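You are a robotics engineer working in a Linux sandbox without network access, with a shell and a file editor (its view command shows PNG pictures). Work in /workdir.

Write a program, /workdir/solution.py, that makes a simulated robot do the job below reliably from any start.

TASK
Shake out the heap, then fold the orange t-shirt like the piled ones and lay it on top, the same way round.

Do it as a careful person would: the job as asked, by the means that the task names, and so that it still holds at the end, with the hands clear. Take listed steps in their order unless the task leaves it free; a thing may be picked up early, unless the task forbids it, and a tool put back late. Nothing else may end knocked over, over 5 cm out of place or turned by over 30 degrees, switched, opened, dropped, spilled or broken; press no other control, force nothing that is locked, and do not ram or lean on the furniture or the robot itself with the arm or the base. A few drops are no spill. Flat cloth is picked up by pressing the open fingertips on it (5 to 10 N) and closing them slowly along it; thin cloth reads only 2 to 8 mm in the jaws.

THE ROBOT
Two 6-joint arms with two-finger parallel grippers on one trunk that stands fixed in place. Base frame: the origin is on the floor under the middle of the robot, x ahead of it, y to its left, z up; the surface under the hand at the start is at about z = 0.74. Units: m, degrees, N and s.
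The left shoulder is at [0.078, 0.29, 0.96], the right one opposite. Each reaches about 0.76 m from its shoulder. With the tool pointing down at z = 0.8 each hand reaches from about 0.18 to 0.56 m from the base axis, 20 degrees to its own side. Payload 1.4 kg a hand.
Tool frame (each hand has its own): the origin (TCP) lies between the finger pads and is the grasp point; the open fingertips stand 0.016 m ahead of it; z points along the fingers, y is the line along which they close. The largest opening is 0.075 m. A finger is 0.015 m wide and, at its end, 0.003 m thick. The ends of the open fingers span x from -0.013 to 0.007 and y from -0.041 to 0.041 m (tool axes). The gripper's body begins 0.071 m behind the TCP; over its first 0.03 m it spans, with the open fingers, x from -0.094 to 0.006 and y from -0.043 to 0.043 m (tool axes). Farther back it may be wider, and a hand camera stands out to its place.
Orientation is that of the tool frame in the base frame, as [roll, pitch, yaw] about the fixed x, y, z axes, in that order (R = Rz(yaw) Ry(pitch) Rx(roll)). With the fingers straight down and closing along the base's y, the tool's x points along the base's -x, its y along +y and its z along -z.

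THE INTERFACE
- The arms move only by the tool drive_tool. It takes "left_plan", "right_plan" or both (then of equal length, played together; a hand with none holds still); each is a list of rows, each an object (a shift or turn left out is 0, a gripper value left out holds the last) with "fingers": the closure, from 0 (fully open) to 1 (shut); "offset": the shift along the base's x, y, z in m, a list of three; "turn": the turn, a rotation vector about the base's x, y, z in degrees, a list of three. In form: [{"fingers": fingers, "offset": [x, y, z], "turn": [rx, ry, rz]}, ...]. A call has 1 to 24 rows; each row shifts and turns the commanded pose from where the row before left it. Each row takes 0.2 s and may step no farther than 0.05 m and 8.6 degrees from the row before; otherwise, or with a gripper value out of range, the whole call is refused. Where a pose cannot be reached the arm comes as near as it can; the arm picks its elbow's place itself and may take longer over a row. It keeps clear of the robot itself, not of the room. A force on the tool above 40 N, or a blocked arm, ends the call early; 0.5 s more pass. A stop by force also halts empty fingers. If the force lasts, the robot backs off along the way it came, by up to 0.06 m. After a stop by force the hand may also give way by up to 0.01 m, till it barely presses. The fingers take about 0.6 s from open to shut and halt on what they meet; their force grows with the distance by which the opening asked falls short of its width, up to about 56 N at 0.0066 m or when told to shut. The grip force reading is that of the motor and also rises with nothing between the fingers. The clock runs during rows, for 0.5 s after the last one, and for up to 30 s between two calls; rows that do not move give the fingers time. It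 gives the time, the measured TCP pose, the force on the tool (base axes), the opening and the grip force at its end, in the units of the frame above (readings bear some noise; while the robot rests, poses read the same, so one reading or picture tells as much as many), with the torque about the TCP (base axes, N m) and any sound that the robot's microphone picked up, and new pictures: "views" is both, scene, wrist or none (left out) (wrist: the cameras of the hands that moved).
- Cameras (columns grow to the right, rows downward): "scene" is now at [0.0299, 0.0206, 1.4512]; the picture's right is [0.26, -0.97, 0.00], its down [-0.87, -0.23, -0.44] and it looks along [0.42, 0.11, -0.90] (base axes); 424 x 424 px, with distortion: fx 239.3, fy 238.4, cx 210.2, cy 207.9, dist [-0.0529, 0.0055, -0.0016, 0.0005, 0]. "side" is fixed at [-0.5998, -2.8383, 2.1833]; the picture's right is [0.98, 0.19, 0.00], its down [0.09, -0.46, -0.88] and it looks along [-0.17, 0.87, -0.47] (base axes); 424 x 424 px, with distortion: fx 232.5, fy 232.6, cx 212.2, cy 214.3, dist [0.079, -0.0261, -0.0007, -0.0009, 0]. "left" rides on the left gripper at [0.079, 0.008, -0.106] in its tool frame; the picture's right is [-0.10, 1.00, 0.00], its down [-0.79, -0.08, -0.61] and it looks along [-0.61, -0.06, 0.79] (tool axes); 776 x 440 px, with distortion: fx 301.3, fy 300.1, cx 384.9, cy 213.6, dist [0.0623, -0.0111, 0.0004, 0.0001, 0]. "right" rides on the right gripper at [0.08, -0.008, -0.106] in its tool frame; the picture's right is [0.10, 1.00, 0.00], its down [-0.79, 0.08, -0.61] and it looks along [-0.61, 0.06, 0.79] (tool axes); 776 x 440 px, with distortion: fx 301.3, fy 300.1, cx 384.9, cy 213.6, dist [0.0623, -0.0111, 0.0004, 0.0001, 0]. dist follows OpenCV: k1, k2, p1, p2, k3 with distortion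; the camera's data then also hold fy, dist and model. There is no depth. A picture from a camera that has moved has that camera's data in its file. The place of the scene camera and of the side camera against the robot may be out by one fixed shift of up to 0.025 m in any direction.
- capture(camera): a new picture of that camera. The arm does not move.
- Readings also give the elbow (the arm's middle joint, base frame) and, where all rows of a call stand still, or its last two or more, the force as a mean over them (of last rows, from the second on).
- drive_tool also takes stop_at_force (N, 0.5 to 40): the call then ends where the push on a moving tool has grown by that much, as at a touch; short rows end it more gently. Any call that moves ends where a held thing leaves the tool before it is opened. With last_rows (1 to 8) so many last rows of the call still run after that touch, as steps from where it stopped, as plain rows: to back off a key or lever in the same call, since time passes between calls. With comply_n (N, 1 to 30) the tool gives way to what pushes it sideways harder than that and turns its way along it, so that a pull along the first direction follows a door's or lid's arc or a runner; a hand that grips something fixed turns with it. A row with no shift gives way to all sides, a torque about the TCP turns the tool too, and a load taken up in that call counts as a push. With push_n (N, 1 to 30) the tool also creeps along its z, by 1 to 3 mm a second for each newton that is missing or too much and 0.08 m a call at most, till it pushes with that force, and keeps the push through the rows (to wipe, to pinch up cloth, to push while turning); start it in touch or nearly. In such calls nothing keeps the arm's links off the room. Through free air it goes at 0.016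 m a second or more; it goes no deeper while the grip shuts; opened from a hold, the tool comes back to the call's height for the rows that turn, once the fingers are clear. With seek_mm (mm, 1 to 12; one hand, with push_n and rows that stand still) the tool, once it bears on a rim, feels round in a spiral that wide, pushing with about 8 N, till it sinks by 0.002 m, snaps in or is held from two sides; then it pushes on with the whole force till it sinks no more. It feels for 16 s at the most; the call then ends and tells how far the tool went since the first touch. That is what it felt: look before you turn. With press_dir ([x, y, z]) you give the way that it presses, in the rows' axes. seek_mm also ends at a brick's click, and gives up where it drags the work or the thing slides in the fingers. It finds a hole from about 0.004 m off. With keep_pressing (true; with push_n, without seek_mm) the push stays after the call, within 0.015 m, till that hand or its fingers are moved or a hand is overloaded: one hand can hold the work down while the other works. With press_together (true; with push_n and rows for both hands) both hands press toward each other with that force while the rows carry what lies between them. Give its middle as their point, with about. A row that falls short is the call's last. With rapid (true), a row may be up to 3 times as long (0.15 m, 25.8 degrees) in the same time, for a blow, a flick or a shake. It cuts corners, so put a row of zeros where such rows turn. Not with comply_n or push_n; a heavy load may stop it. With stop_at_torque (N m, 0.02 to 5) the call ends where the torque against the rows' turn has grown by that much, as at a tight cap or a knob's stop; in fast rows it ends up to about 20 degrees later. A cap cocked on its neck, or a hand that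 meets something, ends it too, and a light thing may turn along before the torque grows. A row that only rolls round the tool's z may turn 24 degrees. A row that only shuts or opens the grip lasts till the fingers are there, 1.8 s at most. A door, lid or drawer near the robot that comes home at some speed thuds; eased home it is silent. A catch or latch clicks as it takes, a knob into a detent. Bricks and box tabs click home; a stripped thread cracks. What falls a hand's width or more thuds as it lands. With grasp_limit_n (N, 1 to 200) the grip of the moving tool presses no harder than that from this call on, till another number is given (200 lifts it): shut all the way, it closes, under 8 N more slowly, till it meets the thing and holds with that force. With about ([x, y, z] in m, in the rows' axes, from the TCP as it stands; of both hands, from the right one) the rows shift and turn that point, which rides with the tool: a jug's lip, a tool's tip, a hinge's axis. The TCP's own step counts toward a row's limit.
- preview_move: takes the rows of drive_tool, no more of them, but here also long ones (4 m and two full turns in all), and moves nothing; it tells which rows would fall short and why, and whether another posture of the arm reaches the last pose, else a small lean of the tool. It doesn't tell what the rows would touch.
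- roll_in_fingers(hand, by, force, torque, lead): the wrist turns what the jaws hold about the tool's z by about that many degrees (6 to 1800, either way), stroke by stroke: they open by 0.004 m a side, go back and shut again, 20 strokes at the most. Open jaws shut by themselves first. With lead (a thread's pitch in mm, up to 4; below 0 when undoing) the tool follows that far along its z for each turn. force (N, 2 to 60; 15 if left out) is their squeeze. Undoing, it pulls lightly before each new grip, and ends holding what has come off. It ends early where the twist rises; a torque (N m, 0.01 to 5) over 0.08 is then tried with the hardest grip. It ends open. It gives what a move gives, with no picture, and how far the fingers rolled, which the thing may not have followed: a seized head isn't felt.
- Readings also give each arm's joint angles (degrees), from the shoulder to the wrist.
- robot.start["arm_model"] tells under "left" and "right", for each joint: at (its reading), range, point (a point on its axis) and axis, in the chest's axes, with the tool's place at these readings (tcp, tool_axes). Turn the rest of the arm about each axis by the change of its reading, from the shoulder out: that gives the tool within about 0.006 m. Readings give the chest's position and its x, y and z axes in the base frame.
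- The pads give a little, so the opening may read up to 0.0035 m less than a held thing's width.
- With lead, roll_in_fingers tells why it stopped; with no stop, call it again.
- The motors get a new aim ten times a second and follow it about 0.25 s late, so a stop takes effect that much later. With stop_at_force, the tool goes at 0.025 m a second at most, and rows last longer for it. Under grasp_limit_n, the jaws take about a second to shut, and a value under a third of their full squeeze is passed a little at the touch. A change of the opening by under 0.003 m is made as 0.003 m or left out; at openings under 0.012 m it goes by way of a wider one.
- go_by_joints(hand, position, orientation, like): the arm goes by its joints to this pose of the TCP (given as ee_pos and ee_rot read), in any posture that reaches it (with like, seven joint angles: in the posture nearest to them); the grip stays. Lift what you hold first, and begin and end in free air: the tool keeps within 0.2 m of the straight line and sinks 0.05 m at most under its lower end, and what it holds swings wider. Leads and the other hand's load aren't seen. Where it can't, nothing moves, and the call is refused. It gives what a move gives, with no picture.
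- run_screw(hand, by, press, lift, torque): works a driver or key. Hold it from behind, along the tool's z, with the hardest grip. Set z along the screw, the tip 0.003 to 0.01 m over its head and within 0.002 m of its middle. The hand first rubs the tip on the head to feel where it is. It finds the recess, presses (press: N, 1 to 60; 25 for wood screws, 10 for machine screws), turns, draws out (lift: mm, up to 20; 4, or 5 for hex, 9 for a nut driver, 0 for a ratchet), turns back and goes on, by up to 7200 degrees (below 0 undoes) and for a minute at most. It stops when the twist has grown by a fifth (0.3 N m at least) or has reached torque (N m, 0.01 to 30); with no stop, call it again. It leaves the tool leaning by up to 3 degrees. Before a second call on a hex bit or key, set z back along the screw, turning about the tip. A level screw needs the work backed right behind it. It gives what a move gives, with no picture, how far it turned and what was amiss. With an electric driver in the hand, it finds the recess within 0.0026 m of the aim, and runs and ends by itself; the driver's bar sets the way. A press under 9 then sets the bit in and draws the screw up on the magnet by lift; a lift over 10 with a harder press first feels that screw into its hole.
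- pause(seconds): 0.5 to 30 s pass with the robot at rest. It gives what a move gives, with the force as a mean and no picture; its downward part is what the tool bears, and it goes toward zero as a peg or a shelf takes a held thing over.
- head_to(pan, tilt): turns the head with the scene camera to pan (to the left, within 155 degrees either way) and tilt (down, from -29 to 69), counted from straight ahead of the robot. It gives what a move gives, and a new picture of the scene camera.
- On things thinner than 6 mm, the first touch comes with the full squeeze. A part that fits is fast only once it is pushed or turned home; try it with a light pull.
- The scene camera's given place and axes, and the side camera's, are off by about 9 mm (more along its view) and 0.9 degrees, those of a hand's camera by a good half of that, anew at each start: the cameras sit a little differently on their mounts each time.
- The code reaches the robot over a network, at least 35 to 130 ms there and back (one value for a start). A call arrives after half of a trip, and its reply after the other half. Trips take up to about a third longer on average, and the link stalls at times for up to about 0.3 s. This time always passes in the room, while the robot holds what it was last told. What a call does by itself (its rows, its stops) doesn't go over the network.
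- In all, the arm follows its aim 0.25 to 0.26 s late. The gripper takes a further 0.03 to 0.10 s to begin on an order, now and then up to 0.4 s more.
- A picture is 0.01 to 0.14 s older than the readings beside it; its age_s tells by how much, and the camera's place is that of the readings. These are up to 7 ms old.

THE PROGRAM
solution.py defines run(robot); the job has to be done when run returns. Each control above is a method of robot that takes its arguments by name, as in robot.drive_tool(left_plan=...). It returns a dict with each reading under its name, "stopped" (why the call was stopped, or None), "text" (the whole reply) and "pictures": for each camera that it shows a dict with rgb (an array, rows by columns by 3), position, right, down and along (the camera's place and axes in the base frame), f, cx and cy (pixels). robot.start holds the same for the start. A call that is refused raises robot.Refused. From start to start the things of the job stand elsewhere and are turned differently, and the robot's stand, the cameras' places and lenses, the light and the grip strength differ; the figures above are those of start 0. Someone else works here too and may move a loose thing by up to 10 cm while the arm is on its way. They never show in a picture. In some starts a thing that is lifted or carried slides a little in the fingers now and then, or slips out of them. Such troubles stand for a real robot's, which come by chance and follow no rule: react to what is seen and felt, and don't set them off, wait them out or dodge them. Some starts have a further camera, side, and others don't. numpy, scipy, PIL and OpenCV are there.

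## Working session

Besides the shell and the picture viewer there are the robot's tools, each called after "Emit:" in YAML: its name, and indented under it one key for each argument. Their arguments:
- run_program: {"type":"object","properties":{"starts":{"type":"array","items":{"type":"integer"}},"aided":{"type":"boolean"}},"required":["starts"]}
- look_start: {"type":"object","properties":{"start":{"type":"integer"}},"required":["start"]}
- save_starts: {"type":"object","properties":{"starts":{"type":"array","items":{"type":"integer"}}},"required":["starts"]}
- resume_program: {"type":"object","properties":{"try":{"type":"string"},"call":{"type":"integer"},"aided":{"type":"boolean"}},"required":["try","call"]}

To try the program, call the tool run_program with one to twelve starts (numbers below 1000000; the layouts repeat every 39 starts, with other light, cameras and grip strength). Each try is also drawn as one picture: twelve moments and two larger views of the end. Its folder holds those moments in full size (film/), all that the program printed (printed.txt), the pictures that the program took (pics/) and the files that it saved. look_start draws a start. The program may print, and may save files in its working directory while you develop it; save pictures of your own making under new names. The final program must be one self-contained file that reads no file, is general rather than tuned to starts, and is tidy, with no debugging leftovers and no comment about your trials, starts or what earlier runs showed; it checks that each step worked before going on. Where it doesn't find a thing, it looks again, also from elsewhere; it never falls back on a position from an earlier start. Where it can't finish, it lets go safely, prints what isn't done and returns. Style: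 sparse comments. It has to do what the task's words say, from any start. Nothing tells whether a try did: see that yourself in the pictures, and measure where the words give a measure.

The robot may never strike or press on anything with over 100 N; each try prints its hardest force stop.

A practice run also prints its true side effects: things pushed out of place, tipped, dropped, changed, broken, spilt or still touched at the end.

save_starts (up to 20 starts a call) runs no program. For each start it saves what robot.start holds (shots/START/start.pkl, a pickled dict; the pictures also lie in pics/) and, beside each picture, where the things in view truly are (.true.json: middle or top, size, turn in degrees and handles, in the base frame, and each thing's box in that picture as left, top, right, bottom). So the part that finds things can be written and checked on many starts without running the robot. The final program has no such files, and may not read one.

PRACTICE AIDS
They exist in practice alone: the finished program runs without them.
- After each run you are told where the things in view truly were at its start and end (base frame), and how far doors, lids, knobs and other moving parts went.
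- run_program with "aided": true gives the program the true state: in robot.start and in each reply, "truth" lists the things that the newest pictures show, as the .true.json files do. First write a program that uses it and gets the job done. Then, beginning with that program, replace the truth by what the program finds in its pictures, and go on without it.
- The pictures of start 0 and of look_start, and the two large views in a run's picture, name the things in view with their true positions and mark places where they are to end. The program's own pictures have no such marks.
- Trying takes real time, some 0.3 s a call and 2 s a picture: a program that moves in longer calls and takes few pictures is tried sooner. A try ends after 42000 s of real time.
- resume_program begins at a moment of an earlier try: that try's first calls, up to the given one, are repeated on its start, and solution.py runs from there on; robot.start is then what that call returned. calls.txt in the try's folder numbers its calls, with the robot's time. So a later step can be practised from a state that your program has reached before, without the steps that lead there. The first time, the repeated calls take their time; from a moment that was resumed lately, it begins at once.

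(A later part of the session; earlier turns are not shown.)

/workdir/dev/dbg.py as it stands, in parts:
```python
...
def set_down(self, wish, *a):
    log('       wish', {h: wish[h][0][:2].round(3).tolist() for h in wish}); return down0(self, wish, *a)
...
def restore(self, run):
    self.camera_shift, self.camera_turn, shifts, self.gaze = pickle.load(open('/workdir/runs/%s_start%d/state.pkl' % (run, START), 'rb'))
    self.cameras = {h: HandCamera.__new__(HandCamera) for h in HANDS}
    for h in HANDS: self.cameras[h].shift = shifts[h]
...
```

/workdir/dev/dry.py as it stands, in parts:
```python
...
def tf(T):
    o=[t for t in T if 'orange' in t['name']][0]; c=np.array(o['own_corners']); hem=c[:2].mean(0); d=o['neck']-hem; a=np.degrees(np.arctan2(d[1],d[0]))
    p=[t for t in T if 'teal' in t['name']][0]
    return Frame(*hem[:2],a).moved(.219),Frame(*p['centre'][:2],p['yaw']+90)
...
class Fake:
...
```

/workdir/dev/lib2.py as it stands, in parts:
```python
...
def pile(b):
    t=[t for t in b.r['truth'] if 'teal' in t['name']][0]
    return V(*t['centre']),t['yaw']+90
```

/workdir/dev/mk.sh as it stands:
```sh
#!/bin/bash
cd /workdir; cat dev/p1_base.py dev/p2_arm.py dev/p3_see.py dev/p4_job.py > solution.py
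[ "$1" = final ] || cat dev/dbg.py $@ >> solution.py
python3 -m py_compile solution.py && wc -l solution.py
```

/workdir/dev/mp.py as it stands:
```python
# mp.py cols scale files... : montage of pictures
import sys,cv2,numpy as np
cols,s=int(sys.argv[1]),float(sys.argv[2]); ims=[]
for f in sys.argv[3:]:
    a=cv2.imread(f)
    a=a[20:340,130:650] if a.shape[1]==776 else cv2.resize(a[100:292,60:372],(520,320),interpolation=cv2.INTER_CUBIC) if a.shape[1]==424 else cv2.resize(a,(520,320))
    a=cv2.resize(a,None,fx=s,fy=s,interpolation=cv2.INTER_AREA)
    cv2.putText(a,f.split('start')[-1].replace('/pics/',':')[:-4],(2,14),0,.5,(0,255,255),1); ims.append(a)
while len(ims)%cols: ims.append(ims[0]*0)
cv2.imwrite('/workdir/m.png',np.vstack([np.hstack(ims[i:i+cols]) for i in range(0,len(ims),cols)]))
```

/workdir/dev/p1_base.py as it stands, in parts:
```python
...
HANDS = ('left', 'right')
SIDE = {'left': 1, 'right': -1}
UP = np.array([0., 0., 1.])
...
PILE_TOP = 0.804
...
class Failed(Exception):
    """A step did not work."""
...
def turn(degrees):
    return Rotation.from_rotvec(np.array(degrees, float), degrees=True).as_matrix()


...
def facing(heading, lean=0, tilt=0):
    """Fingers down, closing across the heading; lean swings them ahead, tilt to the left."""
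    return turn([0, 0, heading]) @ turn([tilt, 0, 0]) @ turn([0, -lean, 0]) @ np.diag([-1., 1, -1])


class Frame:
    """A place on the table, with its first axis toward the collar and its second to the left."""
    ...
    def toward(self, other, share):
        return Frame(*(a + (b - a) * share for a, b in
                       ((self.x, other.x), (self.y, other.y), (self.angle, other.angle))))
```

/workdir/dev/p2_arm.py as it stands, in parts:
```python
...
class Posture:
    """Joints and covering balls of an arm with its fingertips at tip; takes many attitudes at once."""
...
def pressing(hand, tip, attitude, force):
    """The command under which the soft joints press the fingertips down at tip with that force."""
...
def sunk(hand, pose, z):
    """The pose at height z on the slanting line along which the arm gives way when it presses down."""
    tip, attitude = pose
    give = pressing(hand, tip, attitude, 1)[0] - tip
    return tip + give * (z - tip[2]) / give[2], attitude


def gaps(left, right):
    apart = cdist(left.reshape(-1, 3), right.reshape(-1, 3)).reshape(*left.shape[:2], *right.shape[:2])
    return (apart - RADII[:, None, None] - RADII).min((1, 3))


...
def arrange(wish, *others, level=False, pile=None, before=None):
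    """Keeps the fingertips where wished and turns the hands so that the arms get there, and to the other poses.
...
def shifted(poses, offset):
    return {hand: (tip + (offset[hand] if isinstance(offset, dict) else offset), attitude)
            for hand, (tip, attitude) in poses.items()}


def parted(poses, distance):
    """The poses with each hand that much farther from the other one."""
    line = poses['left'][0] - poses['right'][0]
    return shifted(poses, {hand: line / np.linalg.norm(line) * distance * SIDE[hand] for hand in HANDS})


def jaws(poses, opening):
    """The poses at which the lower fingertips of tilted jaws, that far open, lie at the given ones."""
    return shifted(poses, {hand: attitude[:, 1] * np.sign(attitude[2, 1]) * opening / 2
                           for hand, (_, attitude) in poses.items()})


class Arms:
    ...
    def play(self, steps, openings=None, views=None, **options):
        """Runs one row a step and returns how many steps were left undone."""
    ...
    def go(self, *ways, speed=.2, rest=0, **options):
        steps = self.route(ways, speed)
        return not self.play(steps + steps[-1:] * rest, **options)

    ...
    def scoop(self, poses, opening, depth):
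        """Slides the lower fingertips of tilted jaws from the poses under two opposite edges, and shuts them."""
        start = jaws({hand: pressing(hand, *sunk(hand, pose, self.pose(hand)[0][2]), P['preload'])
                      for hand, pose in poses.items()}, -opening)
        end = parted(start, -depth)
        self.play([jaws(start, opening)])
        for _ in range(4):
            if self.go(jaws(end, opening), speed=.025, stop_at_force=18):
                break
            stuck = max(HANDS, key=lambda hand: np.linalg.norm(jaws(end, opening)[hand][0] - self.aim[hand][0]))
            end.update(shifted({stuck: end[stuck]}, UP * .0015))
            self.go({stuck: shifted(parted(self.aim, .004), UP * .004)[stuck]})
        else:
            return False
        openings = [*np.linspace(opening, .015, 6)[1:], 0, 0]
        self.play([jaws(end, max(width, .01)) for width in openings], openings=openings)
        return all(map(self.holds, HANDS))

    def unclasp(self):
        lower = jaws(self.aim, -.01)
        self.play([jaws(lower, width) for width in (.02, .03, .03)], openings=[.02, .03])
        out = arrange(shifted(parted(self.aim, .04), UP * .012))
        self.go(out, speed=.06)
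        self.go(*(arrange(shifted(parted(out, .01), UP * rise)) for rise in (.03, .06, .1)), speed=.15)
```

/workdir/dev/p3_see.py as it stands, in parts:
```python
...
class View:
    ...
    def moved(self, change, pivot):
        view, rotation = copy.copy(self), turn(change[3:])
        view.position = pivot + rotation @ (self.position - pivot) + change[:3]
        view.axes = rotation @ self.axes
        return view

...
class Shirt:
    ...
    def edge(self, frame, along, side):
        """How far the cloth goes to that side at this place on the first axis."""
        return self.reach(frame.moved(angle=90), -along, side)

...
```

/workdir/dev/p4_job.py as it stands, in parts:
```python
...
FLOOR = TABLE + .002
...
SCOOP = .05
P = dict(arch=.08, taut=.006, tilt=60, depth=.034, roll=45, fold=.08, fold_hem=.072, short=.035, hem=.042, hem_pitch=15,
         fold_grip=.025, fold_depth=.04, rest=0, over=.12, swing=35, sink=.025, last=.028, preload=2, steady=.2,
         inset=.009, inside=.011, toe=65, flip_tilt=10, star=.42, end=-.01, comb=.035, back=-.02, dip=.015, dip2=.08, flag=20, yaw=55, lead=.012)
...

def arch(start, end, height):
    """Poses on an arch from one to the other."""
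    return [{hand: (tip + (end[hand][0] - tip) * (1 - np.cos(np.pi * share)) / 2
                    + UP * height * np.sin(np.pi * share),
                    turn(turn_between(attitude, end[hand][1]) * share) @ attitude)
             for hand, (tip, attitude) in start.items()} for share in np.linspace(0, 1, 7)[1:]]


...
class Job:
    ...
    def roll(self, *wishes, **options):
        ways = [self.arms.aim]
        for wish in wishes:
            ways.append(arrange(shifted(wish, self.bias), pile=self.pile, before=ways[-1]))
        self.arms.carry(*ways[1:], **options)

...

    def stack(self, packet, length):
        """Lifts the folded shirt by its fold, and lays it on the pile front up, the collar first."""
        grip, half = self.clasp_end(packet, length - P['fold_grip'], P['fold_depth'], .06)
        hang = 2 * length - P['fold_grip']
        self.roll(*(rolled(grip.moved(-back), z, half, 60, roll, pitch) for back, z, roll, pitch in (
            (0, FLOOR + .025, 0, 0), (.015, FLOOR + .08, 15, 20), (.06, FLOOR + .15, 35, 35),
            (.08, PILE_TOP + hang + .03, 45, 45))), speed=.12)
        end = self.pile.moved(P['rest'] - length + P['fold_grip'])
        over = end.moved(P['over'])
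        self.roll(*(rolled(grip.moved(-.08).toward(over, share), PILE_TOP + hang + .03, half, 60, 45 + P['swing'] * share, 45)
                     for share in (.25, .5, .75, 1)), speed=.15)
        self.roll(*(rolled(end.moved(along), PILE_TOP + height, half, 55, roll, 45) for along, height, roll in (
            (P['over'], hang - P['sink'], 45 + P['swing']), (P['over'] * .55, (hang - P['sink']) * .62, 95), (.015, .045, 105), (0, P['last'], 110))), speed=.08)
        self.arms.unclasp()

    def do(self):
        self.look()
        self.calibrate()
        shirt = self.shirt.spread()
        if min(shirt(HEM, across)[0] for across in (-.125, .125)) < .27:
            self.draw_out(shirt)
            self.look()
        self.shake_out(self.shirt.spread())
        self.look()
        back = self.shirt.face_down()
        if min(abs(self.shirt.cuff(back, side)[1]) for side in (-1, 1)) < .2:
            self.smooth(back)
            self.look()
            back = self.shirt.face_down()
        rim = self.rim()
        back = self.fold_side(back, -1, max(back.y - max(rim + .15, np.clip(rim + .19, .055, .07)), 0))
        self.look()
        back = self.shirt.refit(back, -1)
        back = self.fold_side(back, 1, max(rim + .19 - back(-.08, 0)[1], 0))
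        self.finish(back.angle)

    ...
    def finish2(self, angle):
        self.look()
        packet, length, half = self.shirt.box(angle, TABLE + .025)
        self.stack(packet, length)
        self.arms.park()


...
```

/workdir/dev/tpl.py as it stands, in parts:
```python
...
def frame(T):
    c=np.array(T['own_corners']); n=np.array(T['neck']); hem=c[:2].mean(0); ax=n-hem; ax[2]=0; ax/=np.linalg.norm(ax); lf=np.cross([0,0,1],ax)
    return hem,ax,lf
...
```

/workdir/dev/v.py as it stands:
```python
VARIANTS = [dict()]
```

View /workdir/m.png

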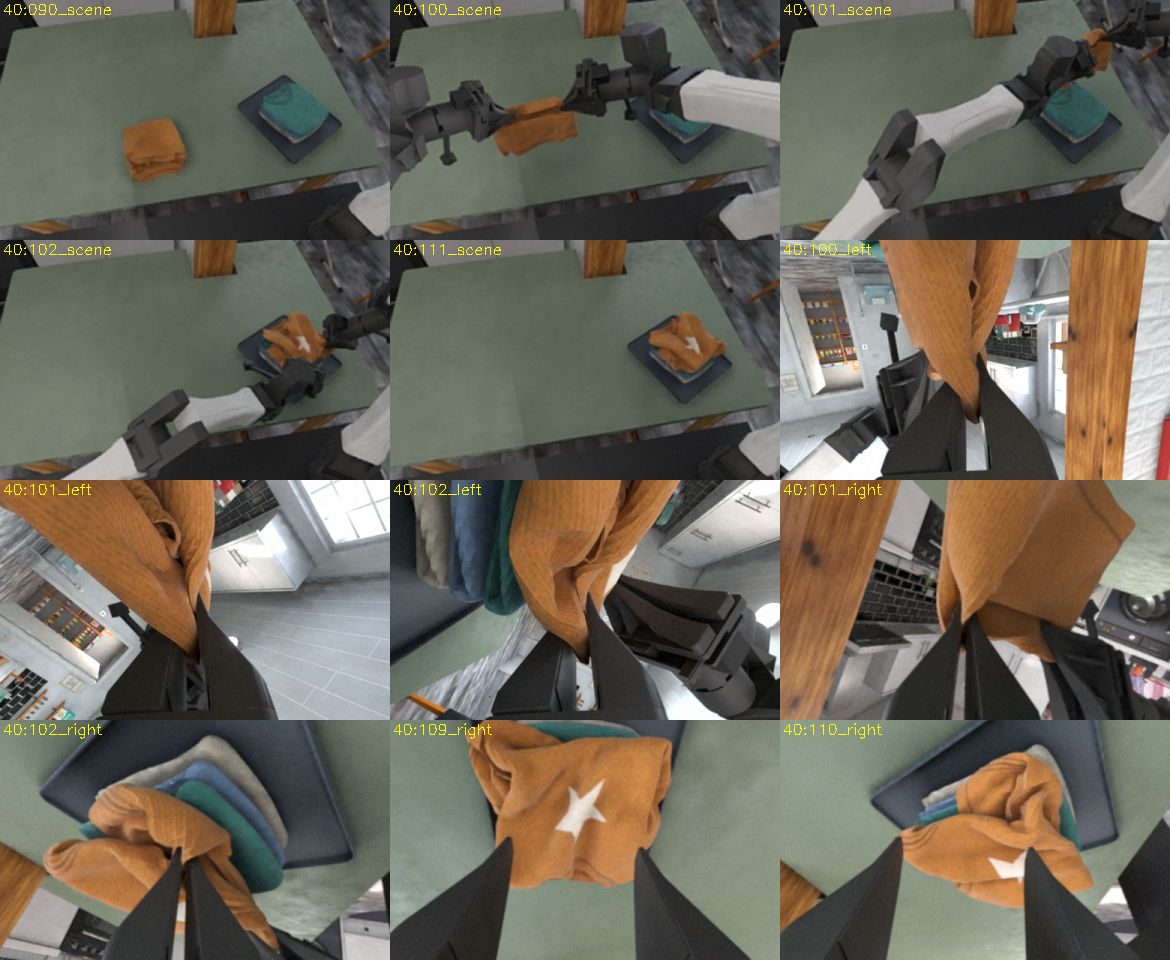

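```bash
cd /workdir; grep -h "pile err" runs/043_start40/log.txt | sed 's/.*pile err/pile err/' | cut -c1-30 | tr '\n' ';'; echo; for d in runs/04[234]_*; do echo -n "$(basename $d) "; grep -h "pile err" $d/log.txt | sed -n 2p | sed 's/.*pile err//' | cut -c1-18| tr '\n' ';'; done; echo; cat > dev/x.py <<'E'
exec(open('/workdir/dev/dry.py').read().split("if __name__")[0])
np.set_printoptions(linewidth=200,suppress=True)
def astride(frame,z,half,pitch,lean,br=(1,1)):
    both=turn([0,0,frame.angle])@turn([0,-pitch,0])
    return {h:(frame(0,SIDE[h]*half,z),both@turn([-SIDE[h]*lean,0,0])@facing(90*b)) for h,b in zip(HANDS,br)}
def show(w): 
    A={k:Posture(k,*w[k]) for k in HANDS}
    return *[(A[k].joints.round().astype(int).tolist(),round(float(A[k].clearance)*1e3)) for k in HANDS], round(gaps(A['left'].balls[None],A['right'].balls[None])[0,0]*1e3)
for br in ((1,1),(-1,-1)):
  print(br)
  for y in (.0,.05,.12):
    for lean in (20,35): print('table',y,lean,*show(astride(Frame(.46,y,6),FLOOR,.055,-15,lean,br)))
  for n in (1,3,5,12):
    r=Fake(n); S,pile=tf(r.truth)
    print(n,pile.x,pile.y,round(pile.angle))
    for along,h,pitch in ((.055,.13,35),(-.065,.03,45)):
        print('  ',*show(astride(pile.moved(along),PILE_TOP+h,.055,pitch,30,br)))
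E
python3 dev/x.py
```

```text
pile err [ 5. -5.] -0.2 neck [;pile err [ 17. -27.] -0.2 neck;pile err [  3. -13.] -0.4 neck;pile err [  4. -16.] 0.8;pile err [  4. -16.] 0.8;pile err [  3. -13.] -0.4;pile err [  4. -16.] 0.8;pile err [  3. -15.] -0.3;pile err [  3. -14.] -0.2;
042_start1  [  5. -34.] 1.1 n;042_start12  [ 2. -0.] 1.2 nec;042_start2  [  5. -24.] 0.9 n;042_start3  [-8. -3.] 1.4 nec;042_start41  [  7. -19.] 0.2 n;042_start44  [-12.   6.] -0.5 ;042_start46  [-3. -4.] 0.8 nec;042_start49  [ -8. -16.] 1.9 n;042_start5  [-9.  1.] 0.7 nec;042_start7  [ 9. 15.] 0.8 nec;042_start8  [ 0. -2.] 0.3 nec;042_start9  [-6.  3.] -0.4 ne;043_start1  [  5. -34.] 1.2 n;043_start10  [-4. 11.] 0.1 nec;043_start2  [  6. -22.] 1.2 n;043_start40  [ 17. -27.] -0.2 ;043_start41  [  7. -19.] 0.5 n;043_start44  [-12.   6.] -0.4 ;043_start46  [-1. -5.] 0.9 nec;043_start48  [-10.  -4.] -0.7 ;043_start49  [ -8. -16.] 1.9 n;043_start5  [-9.  1.] 0.7 nec;043_start7  [ 8. 13.] 0.7 nec;043_start9  [-6.  3.] -0.3 ne;044_start1  [  4. -35.] 1.2 n;044_start10  [-2. 11.] 0.0 nec;044_start2  [  6. -24.] 1.2 n;044_start40  [ 17. -27.] -0.2 ;044_start41  [  7. -19.] 0.5 n;044_start44  [-12.   6.] -0.4 ;044_start46  [-3. -4.] 0.9 nec;044_start47  [-5. -3.] 0.2 nec;044_start49  [ -8. -13.] 1.6 n;044_start5  [-9.  1.] 0.5 nec;044_start7  [ 8. 15.] 1.4 nec;044_start9  [-6.  3.] -0.3 ne;
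(1, 1)
table 0.0 20 ([-18, 57, 80, 48, -24, -116], 229) ([27, 72, 42, 72, 24, -68], 259) -4
table 0.0 35 ([-14, 56, 90, 34, -38, -115], 223) ([22, 65, 58, 60, 38, -71], 260) 64
table 0.05 20 ([-12, 55, 84, 49, -24, -109], 229) ([31, 86, 14, 85, 24, -63], 259) -4
table 0.05 35 ([-7, 56, 91, 38, -37, -106], 223) ([27, 70, 48, 61, 38, -64], 260) 64
table 0.12 20 ([-2, 55, 85, 52, -22, -99], 229) ([37, 86, 14, 82, 25, -56], 259) -4
table 0.12 35 ([3, 57, 89, 47, -36, -94], 223) ([33, 87, 14, 73, 37, -56], 260) 64
1 0.431 -0.394 27
   ([-64, 75, 14, 57, 30, -161], 189) ([-29, 42, 63, 87, 44, -161], 258) 41
   ([-77, 86, 14, 51, 45, -168], 55) ([-48, 41, 95, 73, 46, 170], 108) 41
3 0.327 -0.293 -3
   ([-58, 39, 80, 16, 7, -133], 163) ([-25, -12, 131, 39, 40, -114], 155) 41
   ([-74, 40, 111, -18, 25, -137], 2) ([-53, -20, 167, 32, 52, -152], -11) 41
5 0.394 -0.364 -22
   ([-52, 76, 14, 47, -11, -114], 250) ([-30, -2, 124, 28, 35, -98], 187) 41
   ([-60, 54, 84, -10, -1, -116], 109) ([-39, -18, 171, -8, 41, -106], 35) 41
12 0.368 -0.177 -10
   ([-43, 28, 97, 10, -9, -117], 209) ([6, -14, 136, 17, 20, -76], 180) 41
   ([-56, 27, 137, -36, 5, -121], 56) ([27, -36, 181, -17, 2, -65], 15) 41
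(-1, -1)
table 0.0 20 ([-26, 63, 60, 58, -25, 55], 245) ([18, 66, 61, 63, 23, 102], 261) -4
table 0.0 35 ([-22, 56, 77, 41, -37, 56], 241) ([14, 66, 68, 55, 37, 99], 256) 64
table 0.05 20 ([-21, 59, 69, 56, -25, 61], 245) ([23, 71, 52, 66, 24, 108], 261) -4
table 0.05 35 ([-16, 54, 82, 44, -38, 63], 241) ([19, 68, 64, 53, 37, 106], 256) 64
table 0.12 20 ([-13, 55, 76, 57, -24, 70], 245) ([30, 86, 20, 79, 24, 116], 261) -4
table 0.12 35 ([-7, 53, 84, 49, -37, 74], 241) ([27, 74, 52, 53, 38, 116], 256) 64
1 0.431 -0.394 27
   ([-66, 74, 14, 59, 31, 17], 214) ([-32, 73, 14, 107, 43, 16], 292) 40
   ([-78, 84, 14, 54, 46, 10], 70) ([-47, 62, 63, 82, 47, -8], 146) -10
3 0.327 -0.293 -3
   ([-65, 52, 48, 36, 12, 42], 162) ([-37, 6, 122, 41, 44, 51], 152) 41
   ([-80, 47, 88, 0, 29, 38], -6) ([-60, 12, 151, 26, 52, 16], -8) 41
5 0.394 -0.364 -22
   ([-59, 73, 14, 49, -6, 60], 223) ([-43, 12, 116, 30, 40, 68], 166) 41
   ([-68, 56, 71, 1, 6, 59], 63) ([-57, 9, 156, -5, 49, 52], 35) 41
12 0.368 -0.177 -10
   ([-52, 32, 84, 20, -2, 56], 195) ([-12, -6, 137, 15, 31, 88], 172) 41
   ([-68, 27, 125, -23, 15, 52], 24) ([-15, -7, 182, -37, 33, 86], 22) 41
```

```bash
cd /workdir; for d in runs/04[23]_*; do echo -n "$(basename $d) "; grep -h "pile err" $d/log.txt | sed -n 4p | sed 's/.*pile err//' | cut -c1-12| tr '\n' ';'; done; echo; python3 - <<'E'
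s=open('dev/p2_arm.py').read()
s=s.replace('''    def unclasp(self):''','''    def gather(self, poses, opening, way):
        """Shuts the jaws on a thick edge: the lower fingertips slide that way along the table, the upper ones stay."""
        start = jaws({hand: pressing(hand, *sunk(hand, pose, self.pose(hand)[0][2]), P['preload'])
                      for hand, pose in poses.items()}, -opening)
        openings = [opening, *np.linspace(opening, .015, 8)[1:], 0, 0]
        self.play([jaws(shifted(start, way * (opening - max(width, .01)) * P['gather']), max(width, .01)) for width in openings], openings=openings)
        return all(map(self.holds, HANDS))

    def unclasp(self):''')
open('dev/p2_arm.py','w').write(s)
s=open('dev/p4_job.py').read()
s=s.replace('''def arch(''','''def astride(frame, z, half, pitch, lean=32):
    """Hands side by side that close along the first axis."""
    both = turn([0, 0, frame.angle]) @ turn([0, -pitch, 0])
    return {hand: (frame(0, SIDE[hand] * half, z), both @ turn([-SIDE[hand] * lean, 0, 0]) @ facing(-90)) for hand in HANDS}


def arch(''')
a=s.index('    def stack(self'); b=s.index('    def do(self)')
s=s[:a]+'''    def stack(self, packet, length):
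        """Lifts the folded shirt by its fold, and lays it on the pile front up, the collar first."""
        opening = P['wide']
        right, left = (self.shirt.edge(packet, length - .03, side) for side in (-1, 1))
        grip, half = packet.moved(length + P['behind'], (left + right) / 2), (left - right) / 2 - P['in']
        wish = astride(grip, FLOOR, half, P['pitch0'])
        fitted = arrange(jaws(wish, opening), jaws(shifted(wish, UP * .04), opening), pile=self.pile)
        poses = self.set_down(jaws({hand: (wish[hand][0], fitted[hand][1]) for hand in HANDS}, opening), opening, 3, False)
        if not self.arms.gather(poses, opening, -packet.axes[0]):
            raise Failed('the fingers got no hold of the fold')
        grip, half, hang = grip.moved(-opening * .8), half + P['pull'], 2 * length - P['fold_grip']
        self.roll(*(astride(grip.moved(-back), z, half, pitch) for back, z, pitch in (
            (0, FLOOR + .025, -10), (.015, FLOOR + .08, -10), (.06, FLOOR + .15, 0),
            (.06, PILE_TOP + hang + .03, 10))), speed=.12)
        end = self.pile.moved(P['rest'] - length + P['fold_grip'])
        over = end.moved(P['over'])
        self.roll(*(astride(grip.moved(-.06).toward(over, share), PILE_TOP + hang + .03, half, 10 + P['swing'] * share)
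                    for share in (.25, .5, .75, 1)), speed=.15)
        self.roll(*(astride(end.moved(along), PILE_TOP + height, half, pitch) for along, height, pitch in (
            (P['over'], hang - P['sink'], 10 + P['swing']), (P['over'] * .55, (hang - P['sink']) * .62, 45), (.015, .045, 50), (0, P['last'], 50))), speed=.08)
        self.arms.play([self.arms.aim] * 2, openings=[.03])
        back = shifted(self.arms.aim, {hand: -.04 * attitude[:, 2] for hand, (_, attitude) in self.arms.aim.items()})
        self.arms.go(arrange(back), arrange(shifted(parted(back, .025), UP * .07)), speed=.08)

'''+s[b:]
s=s.replace("fold_grip=.025, fold_depth=.04, rest=0, over=.12, swing=35,","fold_grip=.025, wide=.05, behind=.008, pitch0=-15, pull=.004, gather=.9, rest=0, over=.13, swing=25,").replace("P = dict(","P = dict({'in': .02}, ")
open('dev/p4_job.py','w').write(s)
E
python3 dev/dry.py 0 1 3 12 17; cat > dev/x.py <<'E'
def do(self):
    restore(self, '043'); self.finish2(8)
Job.do = do
E
sed -i "s/SPY_VIEWS = .*/SPY_VIEWS = {('finish', 'stack>roll'): 'both', ('finish', 'stack>gather'): 'both'}/" dev/dbg.py; dev/mk.sh dev/v.py dev/x.py
```

```text
042_start1  [-7. -6.] 0;042_start12 042_start2  [-3. -2.] 0;042_start3  [-1.  4.] 1;042_start41  [-7. -3.] -;042_start44  [-9.  3.] -;042_start46  [ 2. -3.] 1;042_start49  [-4. -1.] 1;042_start5  [-3.  3.] 1;042_start7  [-5.  1.] 0;042_start8 042_start9  [-2. -1.] 0;043_start1  [-3. -9.] 0;043_start10  [-9. -0.] 0;043_start2  [ 3. -4.] 1;043_start40  [  4. -16.];043_start41  [-7. -3.] -;043_start44  [-4.  9.] -;043_start46  [ 3. -3.] 1;043_start48  [-4. -2.] 0;043_start49  [-3. -1.] 1;043_start5  [-3.  3.] 0;043_start7  [-6.  1.] 0;043_start9  [-3. -1.] 0;
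0 t 148 {} 153,17,25/305,0,-57 140,7,37/315,0,-58 140,0,48/320,0,-57 140,0,48/320,0,-57
1 t 147 {} 124,0,23/313,-2,-72 135,0,23/315,0,-68 121,7,21/320,0,-68 137,-8,18/320,0,-63
3 t 162 {} 124,0,58/305,0,-58 135,0,58/315,0,-58 121,12,55/313,6,-48 113,3,50/297,15,-52
12 t 166 {'stack:973>set_down': {'slackr': -18}, 'stack:974>gather': {'slackr': -5}} 124,0,58/305,0,-58 135,0,58/299,9,-58 140,0,58/300,19,-43 140,0,53/302,20,-38
17 t 163 {} 124,0,38/305,0,-63 135,0,43/322,-4,-58 108,-9,39/320,0,-58 122,-42,18/320,0,-58
1132 solution.py
```

Emit:
resume_program:
  try: "043_start40"
  call: 63
  aided: true

```text
start 40: the program ran to its end; ended at 224 s after 18 calls; force stops 0; side effects: none; picture: runs/046_start40/film.png
truly, at the start (base frame, m): orange baby t-shirt middle [0.498, 0.038, 0.742], its own corners (two of the hem, then the upper outer ends) [[0.31, 0.165, 0.742], [0.321, -0.104, 0.744], [0.594, -0.167, 0.743], [0.576, 0.251, 0.743]], the middle of its top edge [0.658, 0.045, 0.742], 100% lying open; folded teal t-shirt middle [0.431, -0.394, 0.794], turned -63.0 degrees; folded blue t-shirt middle [0.433, -0.39, 0.774], turned -63.0 degrees; folded cream t-shirt middle [0.432, -0.393, 0.754], turned -64.0 degrees; clothes tray middle [0.432, -0.393, 0.746], turned -63.0 degrees
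truly, at the end (base frame, m): orange baby t-shirt middle [0.422, -0.398, 0.821], its own corners (two of the hem, then the upper outer ends) [[0.437, -0.353, 0.81], [0.486, -0.46, 0.805], [0.434, -0.371, 0.825], [0.424, -0.375, 0.822]], the middle of its top edge [0.524, -0.368, 0.797], 32% lying open; folded teal t-shirt middle [0.431, -0.394, 0.794], turned -63.0 degrees; folded blue t-shirt middle [0.433, -0.39, 0.774], turned -63.0 degrees; folded cream t-shirt middle [0.432, -0.393, 0.754], turned -64.0 degrees; clothes tray middle [0.432, -0.393, 0.746], turned -63.0 degrees
END c [-10.   1.] top 0.848 neck [ 95. -19.]
```

```bash
cd /workdir; d=runs/046_start40; cut -c1-220 $d/log.txt | grep -v "^      T" | sed 's/finish2>//' | sed -n '5,18p'; python3 dev/mp.py 3 .75 $(ls $d/pics/*_scene.png | tail -5 | sed 3d) $(ls $d/pics/*_left.png | tail -4 | sed 3d)  $(ls $d/pics/*_right.png | tail -6 | sed 3d)
```

```text
003 stack>set_down>set_down>travel t=178/5 | l [0.44  0.137 0.861] e[-1  4  3] F[-5  1  0] g0.0300 | r [ 0.463 -0.038  0.862] e[-1 -1  4] F[-1 -1  1] g0.0300
004 stack>set_down>set_down t=179/10 | l [0.447 0.113 0.786] e[3 5 8] F[2 0 1] g0.0500 | r [ 0.463 -0.012  0.785] e[2 0 7] F[4 0 0] g0.0500
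005 stack>set_down>set_down>press t=182/50 | l [0.447 0.11  0.753] e[ 7 -3 14] F[ 3 -1  5] g0.0496 | r [ 0.46  -0.013  0.747] e[ 3  5 13] F[4 0 4] g0.0500
       stand left off [ 0.  0. -4.] rot(tool) [0. 0. 0.] slope -14.6 agree 0.65 at [0.447 0.11 ] cpu 0.1
       stand right off [  8. -13.   2.] rot(tool) [-0.6  8.2  1.7] slope -15.6 agree 0.93 at [ 0.468 -0.026] cpu 0.1
006 stack>set_down>set_down t=184/67 | l [0.441 0.11  0.765] e[-3  6 -6] F[ 5  0 -2] g0.0500 | r [ 0.45  -0.004  0.755] e[-3 -5 -9] F[ 8  2 -2] g0.0500
007 stack>set_down>set_down>press t=186/94 | l [0.445 0.106 0.754] e[ 6 -3 11] F[ 3 -1  4] g0.0496 | r [0.452 0.    0.747] e[ 4  6 15] F[4 0 4] g0.0500
       stand left off [ 0.  0. -4.] rot(tool) [0. 0. 0.] slope -14.9 agree 0.64 at [0.445 0.106] cpu 0.1
       stand right off [ 10. -14.   2.] rot(tool) [0.3 7.7 2.6] slope -16.6 agree 0.87 at [ 0.463 -0.013] cpu 0.1
008 stack>gather         t=189/130 | l [0.436 0.102 0.753] e[12 -3 11] F[ 5 -1  4] g0.0078 | r [0.442 0.001 0.744] e[ 9  6 12] F[5 1 2] g0.0070
009 stack>roll>carry     t=192/178 | l [0.367 0.1   0.993] e[-1 -1 -2] F[ 0 -1 -3] g0.0078 | r [ 0.371 -0.01   0.982] e[-4  2 -7] F[6 1 0] g0.0067
010 stack>roll>carry     t=197/238 | l [ 0.463 -0.323  0.998] e[-6 -3  4] F[-4  9 -1] g0.0074 | r [ 0.513 -0.413  0.989] e[-4  8  1] F[-7 10 -3] g0.0067
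011 stack>roll>carry     t=201/297 | l [ 0.355 -0.383  0.855] e[ 2 -4 19] F[ 2 -4  0] g0.0074 | r [ 0.401 -0.474  0.836] e[1 6 6] F[-1  1  1] g0.0067
012 stack                t=207/359 | l [ 0.355 -0.381  0.849] e[ 2 -3 13] F[-1  3  2] g0.0303 | r [ 0.402 -0.48   0.833] e[1 0 3] F[0 0 1] g0.0296
```

View /workdir/m.png

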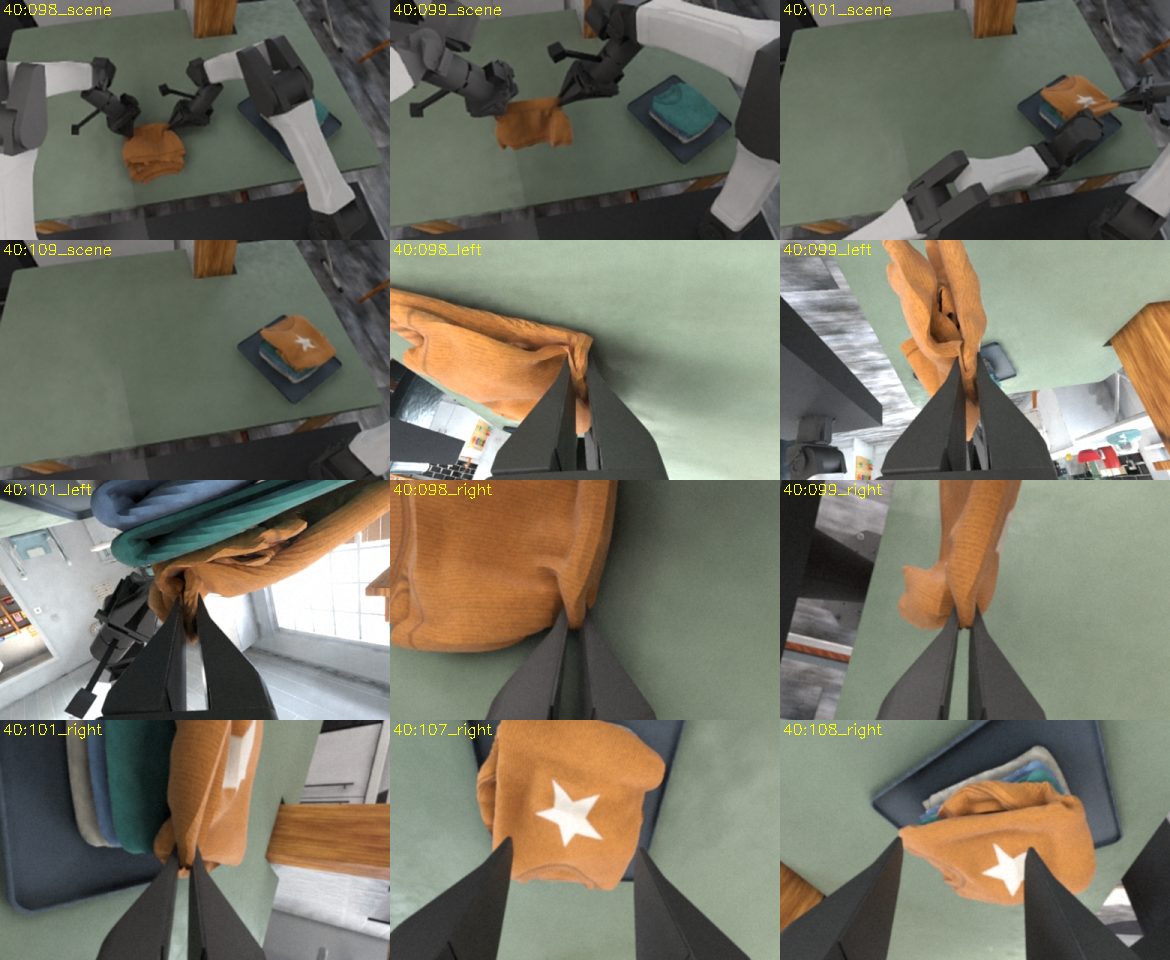

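```bash
cd /workdir; cat > dev/x.py <<'E'
import sys,glob,pickle,cv2
sys.path.insert(0,'/workdir/dev'); from sv import *
import vis
d='runs/046_start40'
a=cv2.imread(d+'/pics/090_scene.png')[200:260,148:218]; b=cv2.imread(d+'/pics/099_scene.png')[165:225,135:205]; c=cv2.imread(d+'/pics/109_scene.png')[150:210,262:332]
r1=np.hstack([cv2.resize(i,(400,343),interpolation=cv2.INTER_CUBIC) for i in (a,b,c)])
r2=np.hstack([cv2.resize(cv2.imread(d+'/pics/%s.png'%n)[0:343,190:590],(400,343)) for n in ('100_left','100_right','107_right')])
cv2.imwrite('m.png',np.vstack([r1,r2]))
E
python3 dev/x.py
```

```text
[ WARN:0@0.326] global loadsave.cpp:275 findDecoder imread_('runs/046_start40/pics/090_scene.png'): can't open/read file: check file path/integrity
Traceback (most recent call last):
  File "/workdir/dev/x.py", line 5, in <module>
    a=cv2.imread(d+'/pics/090_scene.png')[200:260,148:218]; b=cv2.imread(d+'/pics/099_scene.png')[165:225,135:205]; c=cv2.imread(d+'/pics/109_scene.png')[150:210,262:332]
      ~~~~~~~~~~~~~~~~~~~~~~~~~~~~~~~~~~~^^^^^^^^^^^^^^^^^
TypeError: 'NoneType' object is not subscriptable
```

View /workdir/m.png

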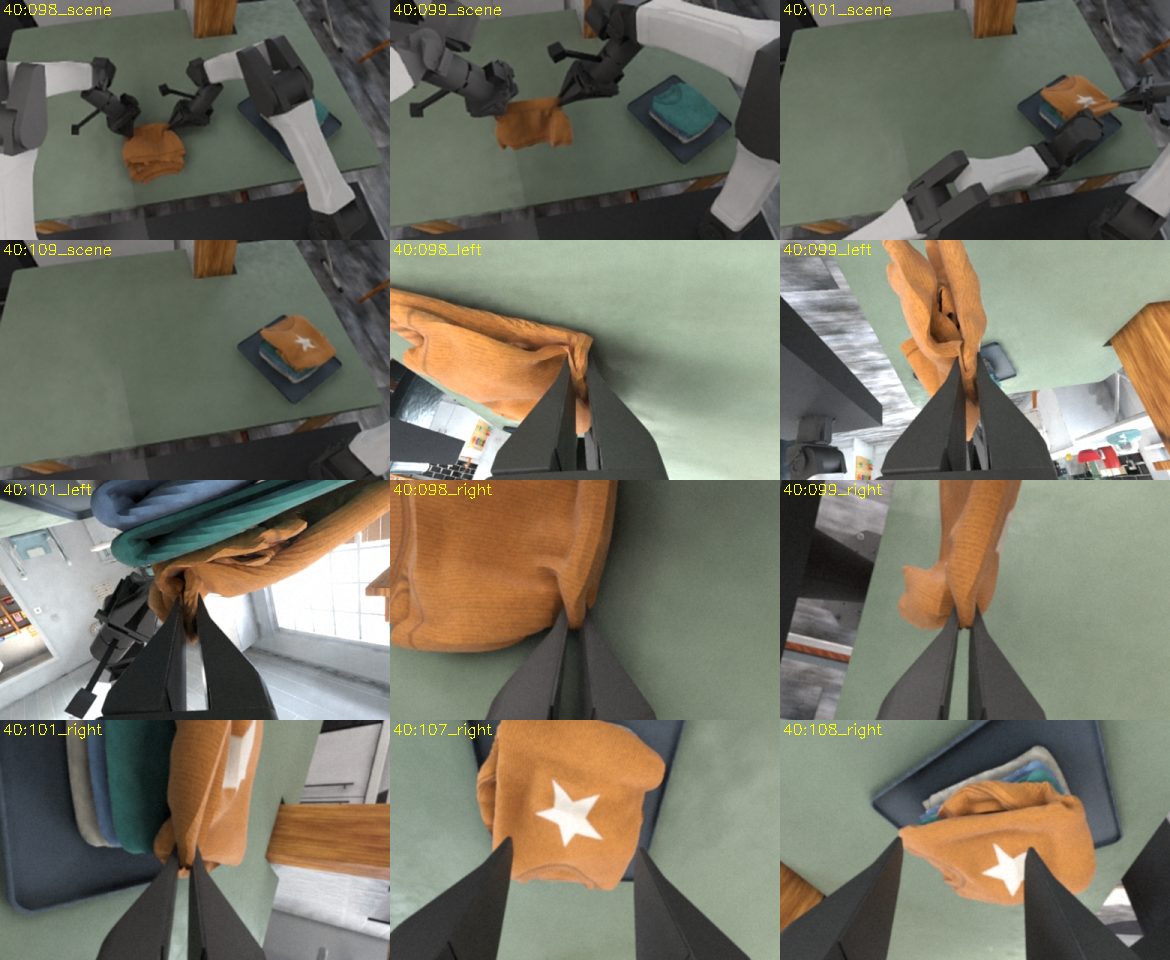

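```bash
cd /workdir; python3 - <<'E'
s=open('dev/p2_arm.py').read()
s=s.replace("end = parted(start, -depth)","end = parted(start, -depth - .005)")
open('dev/p2_arm.py','w').write(s)
s=open('dev/p4_job.py').read()
s=s.replace("hem=.042","hem=.032")
open('dev/p4_job.py','w').write(s)
E
echo "VARIANTS = [dict(), dict(fold=.077, fold_hem=.068, gather=.7, wide=.056)]" > dev/v.py
sed -i "s/SPY_VIEWS = .*/SPY_VIEWS = {('finish', 'stack>roll'): 'scene'}/" dev/dbg.py; dev/mk.sh dev/v.py; cp dev/p4_job.py dev/p4_047.py; cp dev/p2_arm.py dev/p2_047.py
```

```text
1129 solution.py
```

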